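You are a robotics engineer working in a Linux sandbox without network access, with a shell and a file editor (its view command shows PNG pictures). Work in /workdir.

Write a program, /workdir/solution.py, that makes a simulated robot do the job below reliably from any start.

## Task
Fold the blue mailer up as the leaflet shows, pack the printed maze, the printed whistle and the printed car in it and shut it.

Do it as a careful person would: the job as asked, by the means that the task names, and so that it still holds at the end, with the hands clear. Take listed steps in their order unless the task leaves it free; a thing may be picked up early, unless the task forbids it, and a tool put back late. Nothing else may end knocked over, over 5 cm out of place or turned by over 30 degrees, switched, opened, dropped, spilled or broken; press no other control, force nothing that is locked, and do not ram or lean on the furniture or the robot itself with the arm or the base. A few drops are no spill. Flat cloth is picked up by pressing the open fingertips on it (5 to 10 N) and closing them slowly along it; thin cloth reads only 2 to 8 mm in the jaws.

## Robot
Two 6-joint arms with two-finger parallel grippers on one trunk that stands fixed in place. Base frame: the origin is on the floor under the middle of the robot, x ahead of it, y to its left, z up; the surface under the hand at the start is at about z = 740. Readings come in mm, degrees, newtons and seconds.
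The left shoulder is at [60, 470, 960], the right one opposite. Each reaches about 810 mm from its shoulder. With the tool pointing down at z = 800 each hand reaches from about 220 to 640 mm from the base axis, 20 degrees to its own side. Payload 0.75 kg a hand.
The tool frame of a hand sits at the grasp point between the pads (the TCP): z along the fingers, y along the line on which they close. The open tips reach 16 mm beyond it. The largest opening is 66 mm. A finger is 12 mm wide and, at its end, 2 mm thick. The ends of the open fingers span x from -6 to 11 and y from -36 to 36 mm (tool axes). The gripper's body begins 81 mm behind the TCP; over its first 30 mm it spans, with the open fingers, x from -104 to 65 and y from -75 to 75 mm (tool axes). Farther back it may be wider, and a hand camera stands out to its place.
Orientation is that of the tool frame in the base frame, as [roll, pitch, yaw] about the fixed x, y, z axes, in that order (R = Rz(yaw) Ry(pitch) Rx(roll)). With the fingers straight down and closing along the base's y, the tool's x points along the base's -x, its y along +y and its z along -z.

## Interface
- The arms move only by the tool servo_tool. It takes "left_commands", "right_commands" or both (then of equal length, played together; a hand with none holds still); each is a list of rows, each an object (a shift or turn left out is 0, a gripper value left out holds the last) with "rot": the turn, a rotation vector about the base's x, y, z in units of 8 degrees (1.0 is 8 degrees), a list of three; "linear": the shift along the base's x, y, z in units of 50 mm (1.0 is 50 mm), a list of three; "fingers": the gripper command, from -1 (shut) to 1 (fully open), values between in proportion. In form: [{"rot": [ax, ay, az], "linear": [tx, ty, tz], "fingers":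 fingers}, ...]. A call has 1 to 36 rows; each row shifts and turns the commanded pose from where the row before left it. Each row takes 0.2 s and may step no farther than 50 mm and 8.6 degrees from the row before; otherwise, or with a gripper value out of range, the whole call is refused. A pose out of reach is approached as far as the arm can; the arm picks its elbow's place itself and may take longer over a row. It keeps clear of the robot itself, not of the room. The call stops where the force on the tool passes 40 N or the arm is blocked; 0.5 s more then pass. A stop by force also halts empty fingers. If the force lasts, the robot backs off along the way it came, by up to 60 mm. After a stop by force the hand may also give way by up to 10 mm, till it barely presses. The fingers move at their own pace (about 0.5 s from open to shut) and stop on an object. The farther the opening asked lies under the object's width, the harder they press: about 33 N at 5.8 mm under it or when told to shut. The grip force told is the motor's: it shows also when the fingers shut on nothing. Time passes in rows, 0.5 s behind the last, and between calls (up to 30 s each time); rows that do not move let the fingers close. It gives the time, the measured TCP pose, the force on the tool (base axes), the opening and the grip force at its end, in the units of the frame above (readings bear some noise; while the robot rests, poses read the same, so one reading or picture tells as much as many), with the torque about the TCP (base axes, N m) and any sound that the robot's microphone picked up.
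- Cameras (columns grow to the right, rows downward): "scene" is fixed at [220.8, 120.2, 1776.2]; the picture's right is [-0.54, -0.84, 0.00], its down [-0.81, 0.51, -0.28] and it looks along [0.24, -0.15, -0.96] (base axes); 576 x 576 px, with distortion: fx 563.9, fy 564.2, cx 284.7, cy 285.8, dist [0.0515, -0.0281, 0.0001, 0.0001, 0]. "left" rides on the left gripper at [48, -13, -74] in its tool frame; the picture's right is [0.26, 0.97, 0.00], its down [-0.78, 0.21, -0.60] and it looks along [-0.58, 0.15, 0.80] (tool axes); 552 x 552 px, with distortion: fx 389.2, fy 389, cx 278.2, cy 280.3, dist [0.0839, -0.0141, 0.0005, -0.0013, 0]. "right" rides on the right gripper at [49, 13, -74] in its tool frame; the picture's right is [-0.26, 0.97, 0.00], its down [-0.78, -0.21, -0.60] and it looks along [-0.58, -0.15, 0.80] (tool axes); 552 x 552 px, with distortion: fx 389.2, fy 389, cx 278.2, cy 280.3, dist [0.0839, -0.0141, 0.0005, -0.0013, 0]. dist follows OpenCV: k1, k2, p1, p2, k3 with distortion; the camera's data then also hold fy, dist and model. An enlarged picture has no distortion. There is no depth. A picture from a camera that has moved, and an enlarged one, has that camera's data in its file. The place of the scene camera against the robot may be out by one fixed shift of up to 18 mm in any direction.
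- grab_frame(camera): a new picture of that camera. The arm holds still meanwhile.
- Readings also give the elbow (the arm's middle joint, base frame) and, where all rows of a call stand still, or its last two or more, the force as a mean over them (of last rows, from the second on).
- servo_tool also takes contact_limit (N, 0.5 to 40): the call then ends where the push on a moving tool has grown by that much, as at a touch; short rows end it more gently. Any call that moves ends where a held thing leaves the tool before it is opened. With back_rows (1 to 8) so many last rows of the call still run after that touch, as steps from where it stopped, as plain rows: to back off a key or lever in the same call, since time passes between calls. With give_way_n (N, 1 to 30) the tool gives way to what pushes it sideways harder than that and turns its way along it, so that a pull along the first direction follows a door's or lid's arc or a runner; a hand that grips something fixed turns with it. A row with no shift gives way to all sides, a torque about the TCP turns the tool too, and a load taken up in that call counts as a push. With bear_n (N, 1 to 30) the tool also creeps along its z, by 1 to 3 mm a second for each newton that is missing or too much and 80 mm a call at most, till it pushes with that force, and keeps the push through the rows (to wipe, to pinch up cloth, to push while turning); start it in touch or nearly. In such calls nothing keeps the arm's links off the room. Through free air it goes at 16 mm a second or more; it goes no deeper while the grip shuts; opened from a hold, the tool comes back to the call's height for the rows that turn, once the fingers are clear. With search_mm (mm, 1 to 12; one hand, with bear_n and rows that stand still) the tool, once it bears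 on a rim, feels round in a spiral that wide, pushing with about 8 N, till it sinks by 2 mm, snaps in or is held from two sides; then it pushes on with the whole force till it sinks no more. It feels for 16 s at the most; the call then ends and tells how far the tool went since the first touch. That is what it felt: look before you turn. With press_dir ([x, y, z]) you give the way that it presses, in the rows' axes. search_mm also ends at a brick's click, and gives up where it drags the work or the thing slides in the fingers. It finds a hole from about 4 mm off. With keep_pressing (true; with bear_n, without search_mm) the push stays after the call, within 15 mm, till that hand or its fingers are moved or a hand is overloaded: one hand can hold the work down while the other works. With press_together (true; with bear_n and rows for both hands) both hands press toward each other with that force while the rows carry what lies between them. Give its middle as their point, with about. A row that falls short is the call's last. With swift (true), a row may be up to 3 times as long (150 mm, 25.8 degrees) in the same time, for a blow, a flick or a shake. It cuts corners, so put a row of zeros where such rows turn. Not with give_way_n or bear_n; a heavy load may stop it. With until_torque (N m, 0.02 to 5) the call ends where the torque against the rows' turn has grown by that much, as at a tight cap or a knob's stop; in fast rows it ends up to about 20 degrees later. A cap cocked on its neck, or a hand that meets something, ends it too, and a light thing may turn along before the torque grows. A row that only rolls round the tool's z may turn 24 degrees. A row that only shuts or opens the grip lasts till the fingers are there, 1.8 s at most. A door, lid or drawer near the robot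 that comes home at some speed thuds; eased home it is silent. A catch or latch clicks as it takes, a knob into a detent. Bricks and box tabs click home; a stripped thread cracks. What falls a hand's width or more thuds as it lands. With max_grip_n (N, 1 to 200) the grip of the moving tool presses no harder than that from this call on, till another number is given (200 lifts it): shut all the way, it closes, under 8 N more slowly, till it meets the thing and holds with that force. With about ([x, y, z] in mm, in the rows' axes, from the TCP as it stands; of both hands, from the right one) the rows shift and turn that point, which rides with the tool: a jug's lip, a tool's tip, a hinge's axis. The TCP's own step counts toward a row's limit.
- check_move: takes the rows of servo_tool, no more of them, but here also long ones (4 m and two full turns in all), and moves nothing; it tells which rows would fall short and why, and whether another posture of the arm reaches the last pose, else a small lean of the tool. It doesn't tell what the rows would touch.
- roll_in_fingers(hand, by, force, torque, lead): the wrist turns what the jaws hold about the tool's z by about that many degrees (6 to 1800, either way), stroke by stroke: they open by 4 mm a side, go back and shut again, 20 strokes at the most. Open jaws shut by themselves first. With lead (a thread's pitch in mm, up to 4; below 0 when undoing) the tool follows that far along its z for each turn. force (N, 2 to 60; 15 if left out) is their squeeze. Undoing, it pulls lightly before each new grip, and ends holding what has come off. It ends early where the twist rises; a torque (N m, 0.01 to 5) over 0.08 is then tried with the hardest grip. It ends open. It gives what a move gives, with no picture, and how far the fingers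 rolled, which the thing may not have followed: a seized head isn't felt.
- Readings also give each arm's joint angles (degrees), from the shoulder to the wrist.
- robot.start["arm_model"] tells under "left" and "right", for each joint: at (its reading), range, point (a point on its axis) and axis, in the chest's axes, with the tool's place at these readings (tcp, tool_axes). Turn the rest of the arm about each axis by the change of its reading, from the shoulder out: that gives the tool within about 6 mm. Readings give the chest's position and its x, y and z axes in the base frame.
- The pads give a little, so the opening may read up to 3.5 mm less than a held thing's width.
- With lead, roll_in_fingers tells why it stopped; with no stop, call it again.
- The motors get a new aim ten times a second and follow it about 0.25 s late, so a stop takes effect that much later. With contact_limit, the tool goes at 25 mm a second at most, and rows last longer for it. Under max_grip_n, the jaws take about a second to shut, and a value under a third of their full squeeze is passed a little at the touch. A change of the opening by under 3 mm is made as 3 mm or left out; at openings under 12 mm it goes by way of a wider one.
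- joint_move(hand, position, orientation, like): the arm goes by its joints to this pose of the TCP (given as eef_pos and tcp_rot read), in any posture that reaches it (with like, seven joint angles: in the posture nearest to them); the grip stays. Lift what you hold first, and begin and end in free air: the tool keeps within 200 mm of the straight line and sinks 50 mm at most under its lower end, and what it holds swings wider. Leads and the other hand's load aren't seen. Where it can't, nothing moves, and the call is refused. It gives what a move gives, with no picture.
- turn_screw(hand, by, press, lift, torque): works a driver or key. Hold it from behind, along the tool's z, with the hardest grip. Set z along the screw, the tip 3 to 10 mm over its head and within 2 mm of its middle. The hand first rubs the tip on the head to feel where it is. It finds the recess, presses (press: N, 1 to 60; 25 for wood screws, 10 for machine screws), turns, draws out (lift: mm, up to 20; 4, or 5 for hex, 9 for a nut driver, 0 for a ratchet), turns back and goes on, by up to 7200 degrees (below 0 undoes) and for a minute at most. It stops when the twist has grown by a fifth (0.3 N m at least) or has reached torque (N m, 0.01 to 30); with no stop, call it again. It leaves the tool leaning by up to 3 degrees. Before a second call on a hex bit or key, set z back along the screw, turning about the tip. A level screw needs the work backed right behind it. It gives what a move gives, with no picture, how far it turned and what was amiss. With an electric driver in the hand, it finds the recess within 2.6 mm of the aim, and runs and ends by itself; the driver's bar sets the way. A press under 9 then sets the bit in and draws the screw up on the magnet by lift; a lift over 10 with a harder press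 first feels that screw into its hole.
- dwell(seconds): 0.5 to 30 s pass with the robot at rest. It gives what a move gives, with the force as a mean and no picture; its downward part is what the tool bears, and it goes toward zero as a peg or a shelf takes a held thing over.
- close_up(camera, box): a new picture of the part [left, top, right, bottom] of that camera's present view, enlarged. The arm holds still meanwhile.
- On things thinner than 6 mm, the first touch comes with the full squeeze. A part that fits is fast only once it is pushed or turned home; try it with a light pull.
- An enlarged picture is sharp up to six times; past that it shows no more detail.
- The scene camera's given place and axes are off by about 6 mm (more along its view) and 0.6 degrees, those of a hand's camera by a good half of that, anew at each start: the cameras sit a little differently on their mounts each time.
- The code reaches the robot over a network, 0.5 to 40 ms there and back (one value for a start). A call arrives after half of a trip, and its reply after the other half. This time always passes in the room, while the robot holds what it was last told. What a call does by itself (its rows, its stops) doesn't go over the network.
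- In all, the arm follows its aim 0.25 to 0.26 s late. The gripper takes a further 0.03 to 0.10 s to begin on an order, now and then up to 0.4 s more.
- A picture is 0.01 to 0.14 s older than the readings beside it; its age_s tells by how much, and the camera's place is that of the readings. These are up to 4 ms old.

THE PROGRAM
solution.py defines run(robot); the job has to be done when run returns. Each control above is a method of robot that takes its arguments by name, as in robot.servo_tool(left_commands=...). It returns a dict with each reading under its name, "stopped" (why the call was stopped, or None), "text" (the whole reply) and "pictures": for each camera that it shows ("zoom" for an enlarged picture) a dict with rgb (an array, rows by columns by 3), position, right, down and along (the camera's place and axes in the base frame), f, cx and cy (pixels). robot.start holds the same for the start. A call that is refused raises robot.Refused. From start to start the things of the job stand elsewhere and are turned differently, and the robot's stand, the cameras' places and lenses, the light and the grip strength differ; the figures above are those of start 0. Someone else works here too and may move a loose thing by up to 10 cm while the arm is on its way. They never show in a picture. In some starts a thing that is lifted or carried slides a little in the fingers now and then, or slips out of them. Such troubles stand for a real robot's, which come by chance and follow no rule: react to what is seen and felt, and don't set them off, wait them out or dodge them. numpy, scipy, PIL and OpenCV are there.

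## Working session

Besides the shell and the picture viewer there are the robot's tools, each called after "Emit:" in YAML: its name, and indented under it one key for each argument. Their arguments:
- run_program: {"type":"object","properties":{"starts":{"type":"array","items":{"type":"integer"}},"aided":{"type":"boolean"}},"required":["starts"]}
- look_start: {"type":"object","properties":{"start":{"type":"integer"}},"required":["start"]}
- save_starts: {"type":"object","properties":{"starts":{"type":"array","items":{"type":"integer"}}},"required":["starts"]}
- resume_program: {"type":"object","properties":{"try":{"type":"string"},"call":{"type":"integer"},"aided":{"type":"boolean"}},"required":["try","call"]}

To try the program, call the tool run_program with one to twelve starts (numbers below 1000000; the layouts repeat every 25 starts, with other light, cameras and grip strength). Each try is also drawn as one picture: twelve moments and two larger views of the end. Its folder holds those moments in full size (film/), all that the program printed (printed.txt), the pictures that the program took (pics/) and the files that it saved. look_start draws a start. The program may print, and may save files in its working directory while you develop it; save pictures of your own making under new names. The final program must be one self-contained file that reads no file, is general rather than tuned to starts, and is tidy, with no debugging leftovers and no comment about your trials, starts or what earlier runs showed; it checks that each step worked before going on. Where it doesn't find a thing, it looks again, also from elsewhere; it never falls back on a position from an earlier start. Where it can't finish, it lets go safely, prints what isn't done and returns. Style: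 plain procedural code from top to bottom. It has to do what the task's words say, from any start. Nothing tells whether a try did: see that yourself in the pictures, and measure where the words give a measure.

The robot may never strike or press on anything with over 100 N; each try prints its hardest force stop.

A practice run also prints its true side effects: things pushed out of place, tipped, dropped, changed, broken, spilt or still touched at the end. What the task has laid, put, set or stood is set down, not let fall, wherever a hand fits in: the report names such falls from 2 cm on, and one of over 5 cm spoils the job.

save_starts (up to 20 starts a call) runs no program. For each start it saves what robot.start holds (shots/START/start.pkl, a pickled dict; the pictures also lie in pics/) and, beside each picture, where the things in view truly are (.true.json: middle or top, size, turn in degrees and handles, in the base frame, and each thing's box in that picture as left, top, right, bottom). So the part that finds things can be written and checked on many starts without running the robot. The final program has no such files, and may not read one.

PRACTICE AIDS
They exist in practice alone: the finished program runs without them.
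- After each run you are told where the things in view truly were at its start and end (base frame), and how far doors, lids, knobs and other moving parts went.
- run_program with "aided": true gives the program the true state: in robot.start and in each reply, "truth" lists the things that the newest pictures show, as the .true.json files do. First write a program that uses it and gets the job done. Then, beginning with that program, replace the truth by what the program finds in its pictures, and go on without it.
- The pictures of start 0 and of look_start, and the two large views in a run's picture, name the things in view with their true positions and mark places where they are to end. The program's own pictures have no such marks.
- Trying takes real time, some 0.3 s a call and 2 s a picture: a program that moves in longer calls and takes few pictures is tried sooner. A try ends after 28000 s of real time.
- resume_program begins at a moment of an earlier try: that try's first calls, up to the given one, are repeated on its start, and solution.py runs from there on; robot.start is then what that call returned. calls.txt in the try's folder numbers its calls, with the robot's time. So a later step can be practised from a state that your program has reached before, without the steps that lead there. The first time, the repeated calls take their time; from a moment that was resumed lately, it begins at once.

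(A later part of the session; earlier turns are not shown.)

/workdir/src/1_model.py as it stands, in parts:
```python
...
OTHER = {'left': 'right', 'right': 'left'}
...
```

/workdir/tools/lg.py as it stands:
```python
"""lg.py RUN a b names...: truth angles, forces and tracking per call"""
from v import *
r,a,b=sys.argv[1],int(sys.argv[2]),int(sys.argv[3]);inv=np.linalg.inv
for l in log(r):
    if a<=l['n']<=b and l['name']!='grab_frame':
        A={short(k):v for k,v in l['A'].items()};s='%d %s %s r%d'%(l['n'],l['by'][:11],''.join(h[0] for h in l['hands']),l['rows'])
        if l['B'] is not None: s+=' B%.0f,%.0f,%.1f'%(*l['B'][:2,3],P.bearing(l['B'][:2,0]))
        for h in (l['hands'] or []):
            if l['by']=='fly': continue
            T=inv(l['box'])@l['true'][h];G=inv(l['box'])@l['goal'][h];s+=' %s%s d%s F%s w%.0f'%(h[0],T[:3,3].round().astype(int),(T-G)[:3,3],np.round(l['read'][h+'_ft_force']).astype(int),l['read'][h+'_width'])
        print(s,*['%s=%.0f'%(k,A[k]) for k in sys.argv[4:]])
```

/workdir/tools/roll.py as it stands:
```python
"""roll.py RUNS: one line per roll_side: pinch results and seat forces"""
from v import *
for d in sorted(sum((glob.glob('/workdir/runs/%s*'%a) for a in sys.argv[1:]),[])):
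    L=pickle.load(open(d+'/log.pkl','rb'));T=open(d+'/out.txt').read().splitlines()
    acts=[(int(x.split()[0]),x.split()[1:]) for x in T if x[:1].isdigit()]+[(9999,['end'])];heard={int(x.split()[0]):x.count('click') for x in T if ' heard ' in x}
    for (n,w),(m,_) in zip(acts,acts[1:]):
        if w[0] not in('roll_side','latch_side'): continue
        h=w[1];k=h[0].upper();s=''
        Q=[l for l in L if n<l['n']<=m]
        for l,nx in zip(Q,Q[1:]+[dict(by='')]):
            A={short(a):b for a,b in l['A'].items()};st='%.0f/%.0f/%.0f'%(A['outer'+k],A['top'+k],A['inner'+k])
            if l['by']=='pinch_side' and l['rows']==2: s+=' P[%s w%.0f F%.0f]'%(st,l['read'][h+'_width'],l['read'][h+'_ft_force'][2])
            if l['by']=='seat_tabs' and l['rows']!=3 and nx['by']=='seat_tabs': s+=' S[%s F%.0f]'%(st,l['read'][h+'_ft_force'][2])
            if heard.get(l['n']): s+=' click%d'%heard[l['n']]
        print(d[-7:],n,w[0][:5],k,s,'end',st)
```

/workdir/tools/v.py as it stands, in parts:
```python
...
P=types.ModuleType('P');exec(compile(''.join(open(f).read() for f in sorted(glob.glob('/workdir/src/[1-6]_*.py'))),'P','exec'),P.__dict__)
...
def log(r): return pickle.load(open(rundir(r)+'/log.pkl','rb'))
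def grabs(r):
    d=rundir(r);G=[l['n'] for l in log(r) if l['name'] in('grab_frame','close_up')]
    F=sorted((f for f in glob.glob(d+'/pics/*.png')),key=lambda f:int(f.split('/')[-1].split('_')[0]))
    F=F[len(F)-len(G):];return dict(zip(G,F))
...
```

```bash
cd /workdir; python3 tools/ev.py 080 | cut -c1-220
```

```text
080_start13 == step 13 call 668 t 1595 real 935 ['misfit 0.27'] | drag x3, pry_front x3, recover x2, straighten back x1, straighten front x1, flatten_wing right x1
     223 STOP  stopped in row 4 (left hand): the force on the tool passed its limit pry
     SETBACK 223 pry_front stopped in row 4 (left hand): the force on the tool passed its limit at 40 N (the readin
     251 STOP  stopped in row 4 (left hand): the force on the tool passed its limit pry
     SETBACK 251 pry_front stopped in row 4 (left hand): the force on the tool passed its limit at 40 N (the readin
     425 slip roll_side
     427 slip roll_side
     497 slip roll_side
     close: fold_wing:r.cube/wingR=-1 fold_wing:l.cube/wingL=-1 close_lid:r.rail/tuck=-1
080_start14 == step 13 call 645 t 1527 real 908 ['misfit 0.38'] | drag x3, straighten back x1, straighten front x1, recover x1, flatten_wing right x1, pull x2
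     381 slip roll_side
     383 slip pinch_side
     386 STOP  stopped in row 11 (right hand): the force on the tool passed its limipinch_side
     SETBACK 386 roll_side stopped in row 11 (right hand): the force on the tool passed its limit at 47 N (the read
     474 slip roll_side
     close: fold_wing:r.cube/wingR=-1 fold_wing:l.cube/wingL=-1 close_lid:r.rail/tuck=-1
080_start15 == step 8 call 312 t 774 real 481 ['misfit 0.39'] | drag x2, straighten back x1, straighten front x1, roll_side left x7, recover x2
     382 slip pinch_side
     385 STOP  stopped in row 10 (right hand): the force on the tool passed its limipinch_side
     SETBACK 385 roll_side stopped in row 10 (right hand): the force on the tool passed its limit at 45 N (the read
     475 STOP  stopped in row 11 (right hand): the force on the tool passed its limipinch_side
     SETBACK 475 roll_side stopped in row 11 (right hand): the force on the tool passed its limit at 45 N (the read
     GIVEUP the tabs of the left side did not click home
     close: 
080_start16 == step 13 call 596 t 1448 real 854 ['misfit 0.31'] | drag x2, straighten back x1, straighten front x1, flatten_wing right x1
     357 slip roll_side
     359 slip roll_side
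     close: fold_wing:r.cube/wingR=-1 fold_wing:l.cube/wingL=-1 close_lid:r.rail/tuck=-1
080_start17 == step 13 call 653 t 1536 real 927 ['misfit 0.34'] | drag x3, straighten back x1, straighten front x1, latch_side left x1, flatten_wing right x1, latch_side right x1, recover x1, pull x2
     380 slip roll_side
     382 slip roll_side
     482 STOP  stopped in row 6 (left hand): the force on the tool passed its limit fly
     SETBACK 482 look stopped in row 6 (left hand): the force on the tool passed its limit at 40 N (the readings ar
     640 slip press_lid
     close: fold_wing:r.cube/wingR=-1 fold_wing:l.cube/wingL=-1 close_lid:r.rail/tuck=-1
080_start18 == step 0 call 2 t 3 real 1 [] | 
     GIVEUP the arms could not be calibrated
     close: 
080_start19 == step 8 call 332 t 824 real 505 ['misfit 0.39'] | drag x3, straighten back x1, straighten front x1, roll_side left x7, recover x3
     380 slip roll_side
     382 slip roll_side
     406 STOP  stopped in row 7 (right hand): the force on the tool passed its limitpinch_side
     SETBACK 406 roll_side stopped in row 7 (right hand): the force on the tool passed its limit at 45 N (the readi
     455 STOP  stopped in row 2 (right hand): the force on the tool passed its limitroll_side
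     SETBACK 455 roll_side stopped in row 2 (right hand): the force on the tool passed its limit at 40 N (the readi
     532 slip roll_side
     536 STOP  stopped in row 11 (right hand): the force on the tool passed its limipinch_side
     SETBACK 536 roll_side stopped in row 11 (right hand): the force on the tool passed its limit at 45 N (the read
     GIVEUP the tabs of the left side did not click home
     close: 
080_start20 == step 13 call 683 t 1601 real 951 ['misfit 0.42'] | drag x3, straighten back x1, straighten front x1, latch_side left x2, recover x2, flatten_wing right x2, pull x2, latch_side right x1
     415 STOP  stopped in row 1 (left hand): the arm was blocked (hand on something fly
     SETBACK 415 look stopped in row 1 (left hand): the arm was blocked (hand on something outside); the commanded 
     SETBACK 432 flatten_wing the mailer has moved
     503 slip roll_side
     close: fold_wing:r.cube/wingR=-1 fold_wing:l.cube/wingL=-1 close_lid:r.rail/tuck=-1
080_start21 == step 13 call 655 t 1540 real 905 ['misfit 0.40'] | set_aside whistle x2, recover x2, drag x2, pry_front x2, pull x2, straighten back x1, straighten front x1, flatten_wing right x1
     SETBACK 57 set_aside the whistle is not in the fingers
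     224 STOP  stopped in row 4 (left hand): the force on the tool passed its limit pry
     SETBACK 224 pry_front stopped in row 4 (left hand): the force on the tool passed its limit at 40 N (the readin
     close: lift_side:r.rail/innerR=1 fold_wing:r.cube/wingR=-1 fold_wing:l.cube/wingL=-1 close_lid:r.rail/tuck=-1
080_start22 == step 13 call 677 t 1586 real 955 ['misfit 0.41'] | drag x3, pry_front x2, recover x1, straighten back x1, straighten front x1, latch_side left x1, flatten_wing right x1, pull x2
     231 STOP  stopped in row 3 (left hand): the force on the tool passed its limit pry
     SETBACK 231 pry_front stopped in row 3 (left hand): the force on the tool passed its limit at 40 N (the readin
     506 slip roll_side
     close: fold_wing:r.cube/wingR=-1 fold_wing:l.cube/wingL=-1 close_lid:r.rail/tuck=-1
080_start23 == step 13 call 657 t 1561 real 918 ['misfit 0.30'] | drag x5, straighten back x1, straighten front x1, flatten_wing right x1
     418 slip roll_side
     420 slip roll_side
     close: fold_wing:r.cube/wingR=-1 fold_wing:l.cube/wingL=-1 close_lid:r.rail/tuck=-1
080_start24 == step 13 call 603 t 1472 real 876 ['misfit 0.41'] | set_aside whistle x2, recover x1, drag x2, straighten back x1, flatten_wing right x1
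     SETBACK 57 set_aside the whistle is not in the fingers
     365 slip roll_side
     close: lift_side:l.rail/innerL=1 lift_side:r.rail/innerR=1 fold_wing:r.cube/wingR=-1 fold_wing:l.cube/wingL=-1 close_lid:r.rail/tuck=-1
```

```bash
cd /workdir; tail -8 runs/080_start23/out.txt | cut -c1-160; python3 tools/lg.py 080,23 630 660 topL innerL lid wingL | cut -c1-150;  python3 tools/lg.py 080,24 578 584 topL innerL lid wingL | cut -c1-150
```

```text
    close 623 fold_wing l.cube/wingL=-1
   630 see 0.89 395,-19,-0.1 e6,-0,0.2 lid=-1(-4) wingL=95 earFR=83(90)
== step 12 call 630 t 1479 real 865
630 close_lid
   643 see 0.79 394,-17,0.1 e6,3,0.1 lid=-1 earFR=83(90)
    close 646 close_lid r.rail/tuck=-1
   654 see 0.87 393,-17,0.2 e5,2,0.2 back=91 lid=98(91) tuck=81(88) outerL=85(90) topL=79(95) innerL=98(85) earFR=82(90)
== step 13 call 657 t 1561 real 918
631 retreat r r16 B388,-20,0.0 r[-101  -17  107] d[-1.7 -1.1 -2. ] F[ 7 11 -2] w66 topL=81 innerL=98 lid=-1 wingL=96
632 fly r r17 B388,-20,0.0 topL=81 innerL=98 lid=-1 wingL=96
633 fly l r13 B388,-20,-0.0 topL=81 innerL=98 lid=-1 wingL=96
634 hold l r1 B388,-20,-0.0 l[ -9  91 148] d[ 0.5  0.7 -2.2] F[ 1 -1  2] w0 topL=81 innerL=98 lid=-1 wingL=96
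635 bear_down l r5 B388,-20,-0.0 l[-10  92  77] d[ 0.   1.7 -3. ] F[-4  4  3] w0 topL=81 innerL=98 lid=-1 wingL=96
636 bear_down l r3 B388,-20,-0.0 l[-8 90 69] d[ 1.8  0.1 -1.2] F[-6  3  4] w0 topL=81 innerL=98 lid=-1 wingL=96
637 bear_down l r2 B388,-20,-0.0 l[-8 90 68] d[ 1.7  0.3 -1.7] F[-3  2 14] w0 topL=81 innerL=98 lid=-1 wingL=96
638 bear_down l r2 B388,-20,-0.0 l[-8 90 68] d[ 1.8  0.2 -0. ] F[-5  4 15] w0 topL=81 innerL=98 lid=-1 wingL=96
639 bear_down l r2 B388,-20,-0.0 l[-8 90 68] d[ 1.9 -0.3 -0.3] F[-1  0 20] w0 topL=81 innerL=98 lid=-1 wingL=96
640 fly r r11 B388,-20,-0.0 topL=81 innerL=98 lid=-1 wingL=96
642 fly r r12 B388,-20,0.0 topL=81 innerL=98 lid=-1 wingL=96
644 fly r r19 B388,-20,-0.0 topL=81 innerL=98 lid=-1 wingL=96
645 close_lid r r3 B388,-20,-0.0 r[ 40   3 199] d[-4.2  0.6  2. ] F[13 15  3] w44 topL=81 innerL=98 lid=0 wingL=96
646 close_lid r r36 B388,-20,0.1 r[-32   1  80] d[-5.4  0.5 -3.1] F[-2  2  8] w45 topL=94 innerL=86 lid=72 wingL=96
647 press_lid r r10 B388,-20,0.1 r[-50  -4  64] d[-0.8 -2.  -2.4] F[-5 -8  4] w44 topL=95 innerL=86 lid=90 wingL=96
648 press_lid r r2 B388,-20,0.1 r[-51  -4  63] d[-1.6 -2.2 -3.7] F[-1 -3  9] w44 topL=95 innerL=86 lid=91 wingL=96
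649 press_lid  r0 B388,-19,0.1 topL=95 innerL=85 lid=91 wingL=96
650 press_lid r r9 B388,-19,0.0 r[-50  -3 137] d[-0.5 -1.5  1.1] F[ 0 -1 -6] w44 topL=95 innerL=85 lid=91 wingL=96
651 fly r r18 B388,-19,0.0 topL=95 innerL=85 lid=91 wingL=96
653 fly r r12 B388,-19,0.0 topL=95 innerL=85 lid=91 wingL=96
655 retreat l r13 B386,-8,-0.5 l[ -8  88 149] d[ 0.5  0.6 -0.7] F[ 0 -1 -7] w0 topL=91 innerL=88 lid=91 wingL=96
656 fly l r12 B359,291,-1.4 topL=91 innerL=89 lid=91 wingL=96
657 fly r r9 B359,293,-0.6 topL=91 innerL=89 lid=91 wingL=96
578 fly r r17 B395,-17,0.1 topL=81 innerL=98 lid=-1 wingL=95
579 fly l r6 B395,-17,0.1 topL=81 innerL=98 lid=-1 wingL=95
580 hold l r1 B395,-17,0.1 l[-10  91 150] d[-0.5  1.2  0.4] F[-6  4  3] w0 topL=81 innerL=98 lid=-1 wingL=95
581 bear_down l r5 B395,-17,0.1 l[-12  93  79] d[-1.6  3.4 -1.3] F[-4  4  4] w0 topL=81 innerL=98 lid=-1 wingL=95
582 bear_down l r3 B395,-17,0.1 l[-9 92 70] d[1.2 2.  0.2] F[-6  3  5] w0 topL=81 innerL=98 lid=-1 wingL=95
583 bear_down l r2 B395,-17,0.0 l[-9 93 69] d[ 0.9  2.7 -1.2] F[-4  2 14] w0 topL=81 innerL=98 lid=-1 wingL=95
584 bear_down l r2 B395,-17,0.0 l[-9 93 69] d[0.9 2.7 0. ] F[-5  2 14] w0 topL=81 innerL=98 lid=-1 wingL=95
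```

```bash
cd /workdir; cat tools/g.py; python3 tools/g.py 080,23 $(python3 - <<'E'
import sys;sys.path.insert(0,'/workdir/tools')
from v import *
print(*list(grabs('080,23'))[-4:])
E
)
```

```text
"""g.py RUN calls...: montage of pictures grabbed at these calls -> view/a.png"""
from v import *
g=grabs(sys.argv[1]);ns=[int(a) for a in sys.argv[2:]]
if len(ns)==2 and ns[1]<0: ns=[n for n in g if ns[0]<=n<=-ns[1]]
ims=[]
for n in ns:
    im=cv2.resize(cv2.imread(g[n]),(450,450));cv2.putText(im,str(n),(5,18),0,.6,(0,255,255),2);ims.append(im)
c=min(3,len(ims));ims+=[ims[0]*0]*(-len(ims)%c)
cv2.imwrite('/workdir/view/a.png',np.vstack([np.hstack(ims[i:i+c]) for i in range(0,len(ims),c)]));print(ns)
[641, 643, 652, 654]
```

View /workdir/view/a.png

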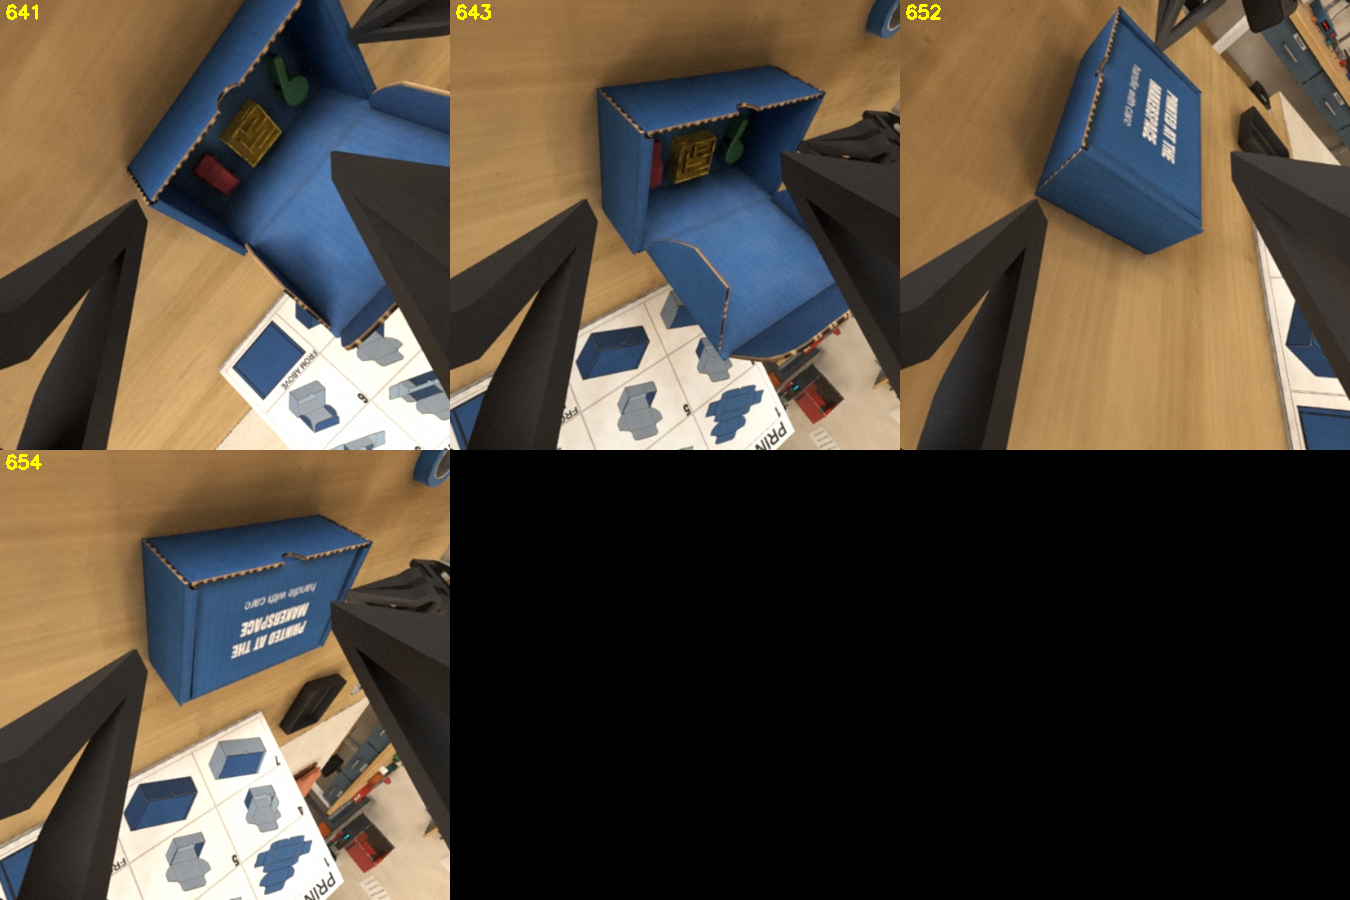

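```bash
cd /workdir; python3 tools/roll.py 080 | cut -c1-210; python3 tools/lg.py 080,17 470 484 outerL topL innerL outerR topR| cut -c1-150
```

```text
start13 419 roll_ L  P[90/99/56 w30 F3] P[90/71/109 w9 F-14] S[90/80/101 F27] click2 end 90/80/99
start13 490 roll_ R  P[90/99/59 w29 F5] P[90/73/107 w9 F-15] S[90/81/100 F30] click2 end 90/81/98
start14 374 roll_ L  P[90/99/58 w29 F-1] end 90/70/110
start14 467 roll_ R  P[90/99/59 w28 F6] P[90/70/110 w9 F-15] S[90/81/99 F29] click2 end 90/81/98
start15 355 roll_ L  P[90/82/72 w30 F6] P[90/70/110 w9 F-15] S[90/71/109 F21] end 52/44/65
start15 374 roll_ L  P[88/66/91 w29 F-2] end 90/69/111
start15 396 roll_ L  P[88/65/91 w30 F4] P[90/69/111 w9 F-17] S[90/69/111 F19] end 52/44/66
start15 427 roll_ L  P[90/65/91 w30 F4] P[90/68/112 w9 F-16] end 52/44/67
start15 446 roll_ L  P[88/64/92 w30 F4] P[90/68/112 w9 F-16] S[90/69/111 F18] end 52/44/67
start15 465 roll_ L  P[88/64/91 w32 F4] end 90/68/112
start15 497 roll_ L  P[90/64/91 w31 F5] P[90/69/111 w9 F-16] S[90/70/110 F22] end 52/44/67
start16 351 roll_ L  P[90/99/55 w30 F5] P[90/74/106 w9 F-4] S[90/81/99 F30] click2 end 90/82/98
start16 421 roll_ R  P[90/99/58 w30 F4] P[90/70/110 w9 F-17] click2 end 90/81/99
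start17 374 roll_ L  P[89/98/59 w30 F3] P[90/71/110 w9 F-15] S[90/70/110 F25] end 90/77/102
start17 396 latch L  click2 end 90/81/98
start17 455 roll_ R  P[90/99/58 w30 F4] P[90/70/110 w9 F-16] end 90/80/99
start17 474 latch R  click2 end 90/87/92
start19 374 roll_ L  P[90/49/109 w29 F4] P[90/59/120 w9 F-19] S[90/60/120 F10] end 52/32/70
start19 396 roll_ L  P[89/47/109 w30 F4] end 90/58/121
start19 417 roll_ L  P[89/48/112 w29 F4] P[90/59/120 w9 F-17] S[90/60/120 F8] end 52/34/73
start19 448 roll_ L  end 90/44/104
start19 476 roll_ L  P[88/47/109 w30 F4] P[90/59/120 w9 F-17] S[90/60/120 F18] end 52/34/73
start19 506 roll_ L  P[90/47/110 w30 F4] P[90/59/120 w9 F-17] S[90/60/120 F22] end 52/34/74
start19 525 roll_ L  P[89/47/110 w30 F2] end 90/59/120
start20 370 roll_ L  P[90/99/57 w31 F4] P[90/71/109 w9 F-13] end 90/69/109
start20 389 latch L  end 90/69/109
start20 400 latch L  S[90/80/100 F29] click2 end 90/93/86
start20 496 roll_ R  P[90/99/60 w29 F9] P[90/71/109 w9 F-12] S[90/78/103 F34] end 90/79/100
start20 517 latch R  click2 end 90/81/99
start21 416 roll_ L  P[90/99/54 w31 F6] P[90/70/110 w9 F-14] S[90/81/100 F23] click2 end 90/81/98
start21 482 roll_ R  P[90/99/58 w30 F5] P[90/71/109 w9 F-10] click2 end 90/80/99
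start22 398 roll_ L  P[90/99/58 w28 F6] P[90/71/109 w9 F-11] S[90/76/104 F29] end 90/78/101
start22 417 latch L  click2 end 90/80/99
start22 487 roll_ R  P[90/99/56 w31 F5] P[90/70/110 w9 F-14] S[90/79/101 F30] click2 end 90/80/99
start23 412 roll_ L  P[89/98/60 w29 F2] P[90/70/110 w9 F-15] S[90/81/100 F22] click2 end 90/81/98
start23 482 roll_ R  P[90/99/58 w31 F4] P[90/70/110 w9 F-15] S[90/81/100 F25] click2 end 90/81/98
start24 359 roll_ L  P[90/99/57 w29 F6] P[90/70/106 w11 F-6] S[90/80/100 F24] click2 end 90/81/99
start24 428 roll_ R  P[90/99/58 w30 F3] P[90/70/110 w9 F-13] S[90/81/99 F27] click2 end 90/81/98
470 seat_tabs r r8 B400,-100,-0.3 r[ -9 -89 128] d[0.5 0.8 1. ] F[ 0  0 -6] w32 outerL=90 topL=81 innerL=98 outerR=90 topR=80
471 fly r r31 B400,-100,-0.3 outerL=90 topL=81 innerL=98 outerR=90 topR=80
473 fly r r13 B400,-100,-0.3 outerL=90 topL=81 innerL=98 outerR=90 topR=80
475 fly r r29 B400,-100,-0.3 outerL=90 topL=81 innerL=98 outerR=90 topR=80
476 bear_down r r3 B400,-100,-0.3 r[ -9 -91  79] d[ 1.3 -1.8 -1.1] F[-3 -2  3] w0 outerL=90 topL=81 innerL=98 outerR=90 topR=80
477 bear_down r r3 B400,-100,-0.3 r[ -8 -90  70] d[ 2.1 -1.3 -0.8] F[-5 -2  4] w0 outerL=90 topL=81 innerL=98 outerR=90 topR=80
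478 bear_down r r2 B400,-100,-0.4 r[ -8 -90  68] d[ 2.  -1.3 -2.3] F[-5 -1 14] w0 outerL=90 topL=81 innerL=98 outerR=90 topR=80
479 bear_down r r2 B400,-100,-0.4 r[ -8 -90  68] d[ 2.1 -0.8 -0.4] F[-2 -1 16] w0 outerL=90 topL=81 innerL=98 outerR=90 topR=80
480 bear_down r r2 B400,-100,-0.4 r[ -8 -89  67] d[ 1.9 -0.3 -1.5] F[ 1  0 20] w0 outerL=90 topL=81 innerL=98 outerR=90 topR=86
481 retreat r r10 B392,-103,-6.2 r[-24 -87  94] d[-14.1   2.  -22. ] F[  6  14 -30] w0 outerL=90 topL=81 innerL=98 outerR=89 topR=87
482 fly r r26 B385,-117,-9.3 outerL=90 topL=81 innerL=98 outerR=90 topR=87
483 retreat r r7 B385,-117,-9.3 r[-20 -84 116] d[ 1.5  1.1 -2.6] F[-4 -1  3] w66 outerL=90 topL=81 innerL=98 outerR=90 topR=87
484 fly r r27 B385,-117,-9.3 outerL=90 topL=81 innerL=98 outerR=90 topR=87
```

```bash
cd /workdir; sed -n '/step 8/,$p' runs/080_start15/out.txt | grep -v "SETBACK\|STOP" | head -16 | cut -c1-150; python3 tools/lg.py 080,15 372 386 outerL topL innerL earBL earFL back front | cut -c1-170;  python3 tools/lg.py 080,19 374 390 outerL topL innerL earBL earFL back front | cut -c1-170
```

```text
== step 8 call 312 t 774 real 481
312 straighten back
   321 see 0.90 402,-97,1.2 e4,1,0.3 back=88
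321 straighten front
   329 see 0.91 403,-97,1.3 e5,1,0.4 front=89
329 pry_side left
   342 see 0.89 404,-99,0.9 e5,-0,0.2 innerL=19
342 lift_side left
   355 see 0.92 403,-99,0.6 e4,0,0.2 outerL=53(51) innerL=16(19)
355 roll_side left
   374 see 0.66 403,-98,1.7 e5,1,0.3 topL=82(44) innerL=98(65) earBL=95(89)
374 roll_side left
385 recover
   396 see 0.87 408,-104,0.2 e4,0,0.3 back=84 topL=55(44) innerL=36(66) earBL=95(89)
396 roll_side left
   408 see 0.84 408,-103,0.2 e5,1,0.4 topL=57(44) innerL=37(66) earBL=95(89)
373 fly l r10 B398,-99,1.4 outerL=52 topL=44 innerL=65 earBL=89 earFL=89 back=87 front=89
375 fly l r19 B398,-99,1.4 outerL=52 topL=44 innerL=65 earBL=89 earFL=89 back=87 front=89
376 roll_side l r8 B398,-99,1.4 l[  6 118  55] d[ 3.1 -3.5  6.1] F[-7  9  7] w54 outerL=54 topL=50 innerL=69 earBL=95 earFL=90 back=87 front=89
377 roll_side l r10 B398,-99,1.4 l[-6 70 53] d[4.2 0.3 2.6] F[-9 14  1] w54 outerL=89 topL=44 innerL=65 earBL=92 earFL=89 back=87 front=89
378 roll_side l r1 B398,-99,1.4 l[-6 70 53] d[4.1 0.4 2.5] F[1 1 4] w54 outerL=88 topL=44 innerL=65 earBL=92 earFL=89 back=87 front=89
379 roll_side l r3 B398,-99,1.4 l[-7 72 41] d[2.8 0.5 1.8] F[ 1 -1  4] w50 outerL=88 topL=51 innerL=72 earBL=92 earFL=89 back=87 front=89
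380 roll_side l r3 B399,-100,0.4 l[-4 76 34] d[5.8 0.5 4. ] F[ 4 -4  2] w42 outerL=86 topL=57 innerL=80 earBL=90 earFL=89 back=87 front=88
381 roll_side l r3 B399,-100,0.5 l[-5 79 29] d[ 5.2 -0.8  5.8] F[ 10 -13   0] w32 outerL=88 topL=63 innerL=86 earBL=91 earFL=89 back=87 front=88
382 pinch_side l r2 B399,-100,0.6 l[-6 81 20] d[4.  1.2 5.2] F[  9 -13  -2] w29 outerL=88 topL=66 innerL=91 earBL=89 earFL=89 back=87 front=88
383 pinch_side lr r1 B399,-100,0.5 l[-7 80 23] d[3.3 0.3 7.9] F[-10  15   1] w30 r[-65 -48   4] d[-1.6 -3.4 -0.3] F[-3 -2 31] w65 outerL=88 topL=64 innerL=91 earBL=89 ear
384 pinch_side l r3 B399,-100,0.4 l[-6 87 22] d[3.7 3.5 6.9] F[-10  20   5] w13 outerL=90 topL=70 innerL=105 earBL=90 earFL=90 back=87 front=88
385 pinch_side l r11 B399,-99,1.5 l[-9 91 24] d[  1.1   0.7 -10.4] F[ 3 -3  0] w9 outerL=90 topL=69 innerL=111 earBL=90 earFL=90 back=87 front=88
386 release l r3 B399,-97,1.6 l[-8 87 28] d[ 0.8 -4.1  4.1] F[ 1  0 -6] w29 outerL=88 topL=64 innerL=94 earBL=89 earFL=89 back=86 front=88
375 fly l r17 B402,-99,1.2 outerL=51 topL=1 innerL=20 earBL=90 earFL=90 back=87 front=89
376 roll_side l r4 B402,-99,1.3 l[-20 223  82] d[ 0.4 -0.8 -1. ] F[ 1 -2  4] w66 outerL=51 topL=1 innerL=20 earBL=90 earFL=90 back=87 front=89
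377 roll_side l r33 B402,-99,1.3 l[-8 75 65] d[ 1.6 -0.1  2.5] F[-8 14  3] w66 outerL=90 topL=38 innerL=56 earBL=90 earFL=90 back=87 front=89
378 roll_side l r4 B402,-99,1.3 l[-8 67 56] d[ 2.1 -2.3  5.3] F[-12  19   4] w57 outerL=90 topL=45 innerL=58 earBL=90 earFL=90 back=87 front=89
379 roll_side l r3 B402,-99,1.0 l[-8 71 42] d[ 2.5 -0.7  3.1] F[ 3 -2  6] w50 outerL=90 topL=51 innerL=70 earBL=91 earFL=92 back=87 front=89
380 roll_side l r3 B402,-99,1.0 l[-8 74 35] d[ 2.5 -0.6  5.3] F[ 6 -8  2] w41 outerL=90 topL=52 innerL=84 earBL=91 earFL=92 back=87 front=89
381 roll_side lr r1 B402,-99,1.0 l[-8 75 31] d[2.4 0.1 1.1] F[ 6 -9  0] w41 r[-61 -45   4] d[ 1.8 -2.7 -0.9] F[ 4  3 33] w65 outerL=90 topL=51 innerL=88 earBL=90 earFL=90
382 roll_side l r3 B402,-100,1.0 l[-7 79 30] d[ 2.6 -0.8  7.1] F[-4  5  0] w32 outerL=90 topL=51 innerL=98 earBL=90 earFL=90 back=87 front=89
383 roll_side lr r1 B402,-100,1.0 l[-7 79 30] d[ 2.8 -0.8  6.6] F[ 6 -7 -3] w31 r[-61 -45   4] d[ 1.6 -2.8 -0.8] F[ 0  0 31] w65 outerL=90 topL=51 innerL=98 earBL=90 earF
384 pinch_side l r2 B402,-100,1.0 l[-6 81 17] d[4.  1.3 2.4] F[-10  15   4] w29 outerL=90 topL=49 innerL=109 earBL=90 earFL=90 back=87 front=89
385 pinch_side l r3 B403,-100,1.0 l[-6 88 16] d[4.2 4.4 1.2] F[-8 16  8] w13 outerL=90 topL=50 innerL=124 earBL=90 earFL=90 back=87 front=89
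386 pinch_side l r11 B398,-97,3.8 l[-15  93  16] d[ -4.8   3.  -17.6] F[  5  -8 -19] w9 outerL=90 topL=59 innerL=121 earBL=90 earFL=90 back=87 front=89
387 pinch_side l r2 B398,-97,3.9 l[-15  93  17] d[ -5.3   3.1 -17.1] F[  5  -9 -19] w9 outerL=90 topL=59 innerL=120 earBL=90 earFL=90 back=87 front=89
388 seat_tabs l r3 B399,-97,3.1 l[-13  93  17] d[-2.7  2.6 -0.7] F[  2  -2 -11] w8 outerL=90 topL=59 innerL=120 earBL=90 earFL=90 back=87 front=89
389 seat_tabs l r1 B400,-97,2.8 l[-11  92  16] d[-1.5  2.3 -0.6] F[-3  5 10] w8 outerL=90 topL=60 innerL=120 earBL=90 earFL=90 back=87 front=89
390 seat_tabs l r3 B400,-97,2.9 l[-11  91  15] d[-1.1  1.2 -1.6] F[-1  0 -1] w33 outerL=89 topL=51 innerL=114 earBL=90 earFL=90 back=87 front=89
```

```bash
cd /workdir; cat > /tmp/r.py <<'E'
import sys;sys.path.insert(0,'/workdir/tools')
from v import *
R=[]
for d in sorted(sum((glob.glob('/workdir/runs/%s*'%a) for a in sys.argv[1:]),[])):
    L=pickle.load(open(d+'/log.pkl','rb'));T=open(d+'/out.txt').read().splitlines()
    acts=[(int(x.split()[0]),x.split()[1:]) for x in T if x[:1].isdigit()]
    for h in P.SIDE:
        ns=[n for n,w in acts if w==['roll_side',h]]
        if not ns: continue
        n=ns[0];f=lambda l:(l['A'][h+' top'],l['A'][h+' inner'])
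        pk=max(l['A'].get(h+' inner',0) for l in L if l['n']<n);Q=[l for l in L if l['n']>n and l['by']=='roll_side' and l['hands']==[h]][:6]
        R.append((f(Q[0])[1],'%s %s peak %.0f'%(d[-7:],h[0],pk)+''.join(' %.0f/%.0f'%f(l) for l in Q)+' d%s'%(np.linalg.inv(Q[1]['box'])@(Q[1]['true'][h]-Q[1]['goal'][h]))[:3,3]))
for r in sorted(R)[::-1][:16]+sorted(R)[:5]: print(r[1])
E
python3 /tmp/r.py 076 077 080
```

```text
start19 l peak 41 1/20 38/56 45/58 51/70 52/84 51/98 d[ 1.6 -0.1  2.5]
start17 l peak 41 1/20 40/50 50/53 69/57 77/58 85/60 d[0.9 2.5 5.7]
start20 l peak 40 1/19 47/47 61/48 76/49 93/48 99/52 d[1.7 1.8 3.5]
start15 l peak 40 1/19 41/49 48/54 61/60 67/65 73/72 d[ 4.6 -1.2  4.5]
_start8 l peak 40 1/19 44/49 54/52 66/55 77/58 86/61 d[ 0.3 -1.1  3.3]
start22 l peak 39 1/19 47/47 59/47 75/49 89/48 99/49 d[2.2 2.1 3.2]
start17 r peak 39 1/19 51/44 61/46 78/46 93/45 99/52 d[0.5 0.3 0.4]
start16 r peak 38 1/18 53/43 65/44 81/43 97/40 99/53 d[ 1.2 -0.5  0. ]
_start9 r peak 37 1/18 52/42 66/43 83/44 93/48 98/58 d[1.7 0.8 1.3]
start12 r peak 36 1/18 55/40 67/41 84/40 98/40 99/52 d[ 2.  -0.   1.7]
_start5 l peak 37 1/18 51/41 64/43 79/42 92/42 99/47 d[ 0.4 -0.8  3.2]
start22 r peak 38 1/18 55/40 66/40 84/40 98/40 100/52 d[ 1.1 -1.4  0.4]
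start14 r peak 37 1/17 54/41 67/42 80/42 98/39 99/51 d[ 0.6 -1.2  0.3]
start20 r peak 36 1/17 61/38 73/38 88/38 99/39 100/54 d[ 0.3  0.5 -1. ]
_start8 r peak 35 1/17 56/38 68/39 84/39 98/37 99/51 d[1.4 0.8 2.3]
_start7 r peak 35 1/17 60/37 73/37 89/36 99/40 99/54 d[ 3.3 -0.6 -1.2]
_start6 l peak 19 8/7 73/18 88/17 99/22 100/32 100/46 d[1.1 2.6 2.5]
_start7 l peak 20 11/8 72/18 87/16 99/18 100/26 100/39 d[1.2 3.3 2.2]
start13 r peak 22 5/8 73/21 86/20 99/22 100/37 100/53 d[3.4 0.2 0.2]
_start4 l peak 22 8/9 71/20 85/20 98/24 99/36 99/49 d[2.5 1.9 3.6]
start13 l peak 23 5/9 66/22 80/22 97/21 99/34 99/50 d[2.4 1.6 3.7]
```

```bash
cd /workdir; cat > /tmp/r.py <<'E'
import sys;sys.path.insert(0,'/workdir/tools')
from v import *
for r,h in [a.split(':') for a in sys.argv[1:]]:
    h={'l':'left','r':'right'}[h];g=P.OTHER[h];L=log(r);k=0;print(r,h)
    for l in L:
        if l['by'] in('pinch_side','seat_tabs') and l['hands']==[h] and k<8:
            k+=1;T=lambda h:(np.linalg.inv(l['box'])@l['true'][h])[:3,3];F=lambda h:np.round(l['read'][h+'_ft_force']).astype(int)
            print(' ',l['n'],l['by'][:5],'r%d'%l['rows'],T(h),F(h),'w%.0f g%.0f'%(l['read'][h+'_width'],l['read'][h+'_gripper_force']),'| hold',T(g),F(g),'%.0f/%.0f'%(l['A'][h+' top'],l['A'][h+' inner']))
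E
python3 /tmp/r.py 080,21:l 080,14:l 080,20:l 080,17:r
```

```text
080,21 left
  424 pinch r2 [-7.7 79.9 21.3] [-11  16   6] w31 g2 | hold [-64.4 -45.7   4. ] [ 0  0 31] 99/54
  425 pinch r3 [-8.1 82.  19.1] [-10  14   4] w25 g12 | hold [-64.4 -45.7   4. ] [ 1  0 30] 99/60
  426 pinch r11 [-13.1  92.   27.2] [ -6   8 -16] w9 g12 | hold [-65.4 -44.9   4.4] [-2 -3 36] 71/109
  427 pinch r2 [-13.1  91.8  28. ] [ -6   9 -14] w9 g12 | hold [-65.3 -44.9   4.7] [-3 -3 35] 70/110
  428 seat_ r3 [-10.8  91.4  26.7] [ -3   5 -12] w8 g21 | hold [-65.3 -45.2   4.4] [ 0  0 30] 70/110
  429 seat_ r4 [-10.7  91.1  24.3] [-4  8 23] w8 g21 | hold [-65.3 -45.2   4.1] [ 1  1 27] 81/100
  430 seat_ r3 [-13.6  93.8   6.6] [-10  13   1] w33 g0 | hold [-65.2 -45.1   4.1] [-1  0 30] 81/98
  431 seat_ r8 [-12.   89.3 128.1] [-13  19  -3] w33 g0 | hold [-65.1 -45.1   4.1] [ 0  0 29] 81/98
080,14 left
  383 pinch r2 [-7.7 81.  17.3] [-3  4 -1] w29 g2 | hold [-63.1 -45.2   3.7] [-3 -1  5] 99/58
  385 pinch r3 [-7.8 82.4 17.2] [-6 11  4] w26 g11 | hold [-62.7 -45.2   3.5] [-5 -4 32] 98/63
  386 pinch r11 [-11.9  91.9  26.7] [ 0  0 -1] w9 g14 | hold [-63.4 -44.6   4.3] [-4 -3  6] 70/110
080,20 left
  378 pinch r2 [-10.   78.5  17.5] [-2  3  4] w31 g1 | hold [-62.4 -45.7   7.8] [ 1  0 27] 99/57
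  379 pinch r3 [-10.2  80.8  17.7] [-3  5  4] w25 g11 | hold [-62.4 -45.6   7.9] [ 1  0 27] 98/64
  380 pinch r11 [-14.5  90.1  24.7] [ 11 -20 -13] w9 g11 | hold [-63.  -45.    7.9] [-3 -2 25] 71/109
  381 pinch r2 [-14.4  90.1  24.7] [  4  -8 -13] w9 g11 | hold [-63. -45.   8.] [-2 -2 28] 71/109
  382 seat_ r3 [-13.   89.8  24.3] [  8 -14  -9] w8 g29 | hold [-62.9 -45.    7.9] [-1 -1 24] 71/109
  383 seat_ r3 [-12.5  89.5  24. ] [ 1 -5 30] w8 g29 | hold [-62.6 -45.2   7.6] [ 0  1 22] 72/108
  384 seat_ r3 [-14.   94.1   4.8] [-3  5  1] w33 g0 | hold [-62.5 -45.1   7.7] [-2 -2 27] 69/109
  385 seat_ r8 [-10.7  90.5 127. ] [-10  15  -2] w33 g0 | hold [-62.6 -45.    7.8] [-1 -1 26] 69/109
080,17 right
  463 pinch r2 [-11.  -79.5  15.8] [-7 -7  4] w30 g2 | hold [-63.9  46.8   4.2] [-1  0 30] 99/58
  464 pinch r3 [-10.7 -81.   15.7] [-1 -1  6] w25 g11 | hold [-64.   46.8   4.2] [ 0  0 29] 98/63
  465 pinch r11 [-14.7 -90.3  24.7] [  4   5 -16] w9 g12 | hold [-64.8  46.4   4.2] [ 0  1 32] 71/110
  466 pinch r2 [-14.7 -90.3  25. ] [  3   4 -16] w9 g12 | hold [-64.8  46.4   4.3] [-2  1 32] 70/110
  467 seat_ r3 [-13.1 -90.3  24.4] [  2   2 -11] w8 g25 | hold [-64.7  46.5   4.2] [ 0 -1 30] 70/110
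  468 seat_ r3 [-12.8 -90.2  23.1] [-8 -7 28] w8 g25 | hold [-64.5  46.5   4. ] [ 0 -2 29] 80/101
  469 seat_ r3 [-16.5 -93.6   7. ] [-1 -1  0] w32 g0 | hold [-64.4  46.5   4.1] [ 0  0 30] 80/99
  470 seat_ r8 [ -9.5 -89.2 128. ] [ 0  0 -6] w32 g0 | hold [-64.4  46.5   4.1] [-1  1 30] 80/99
```

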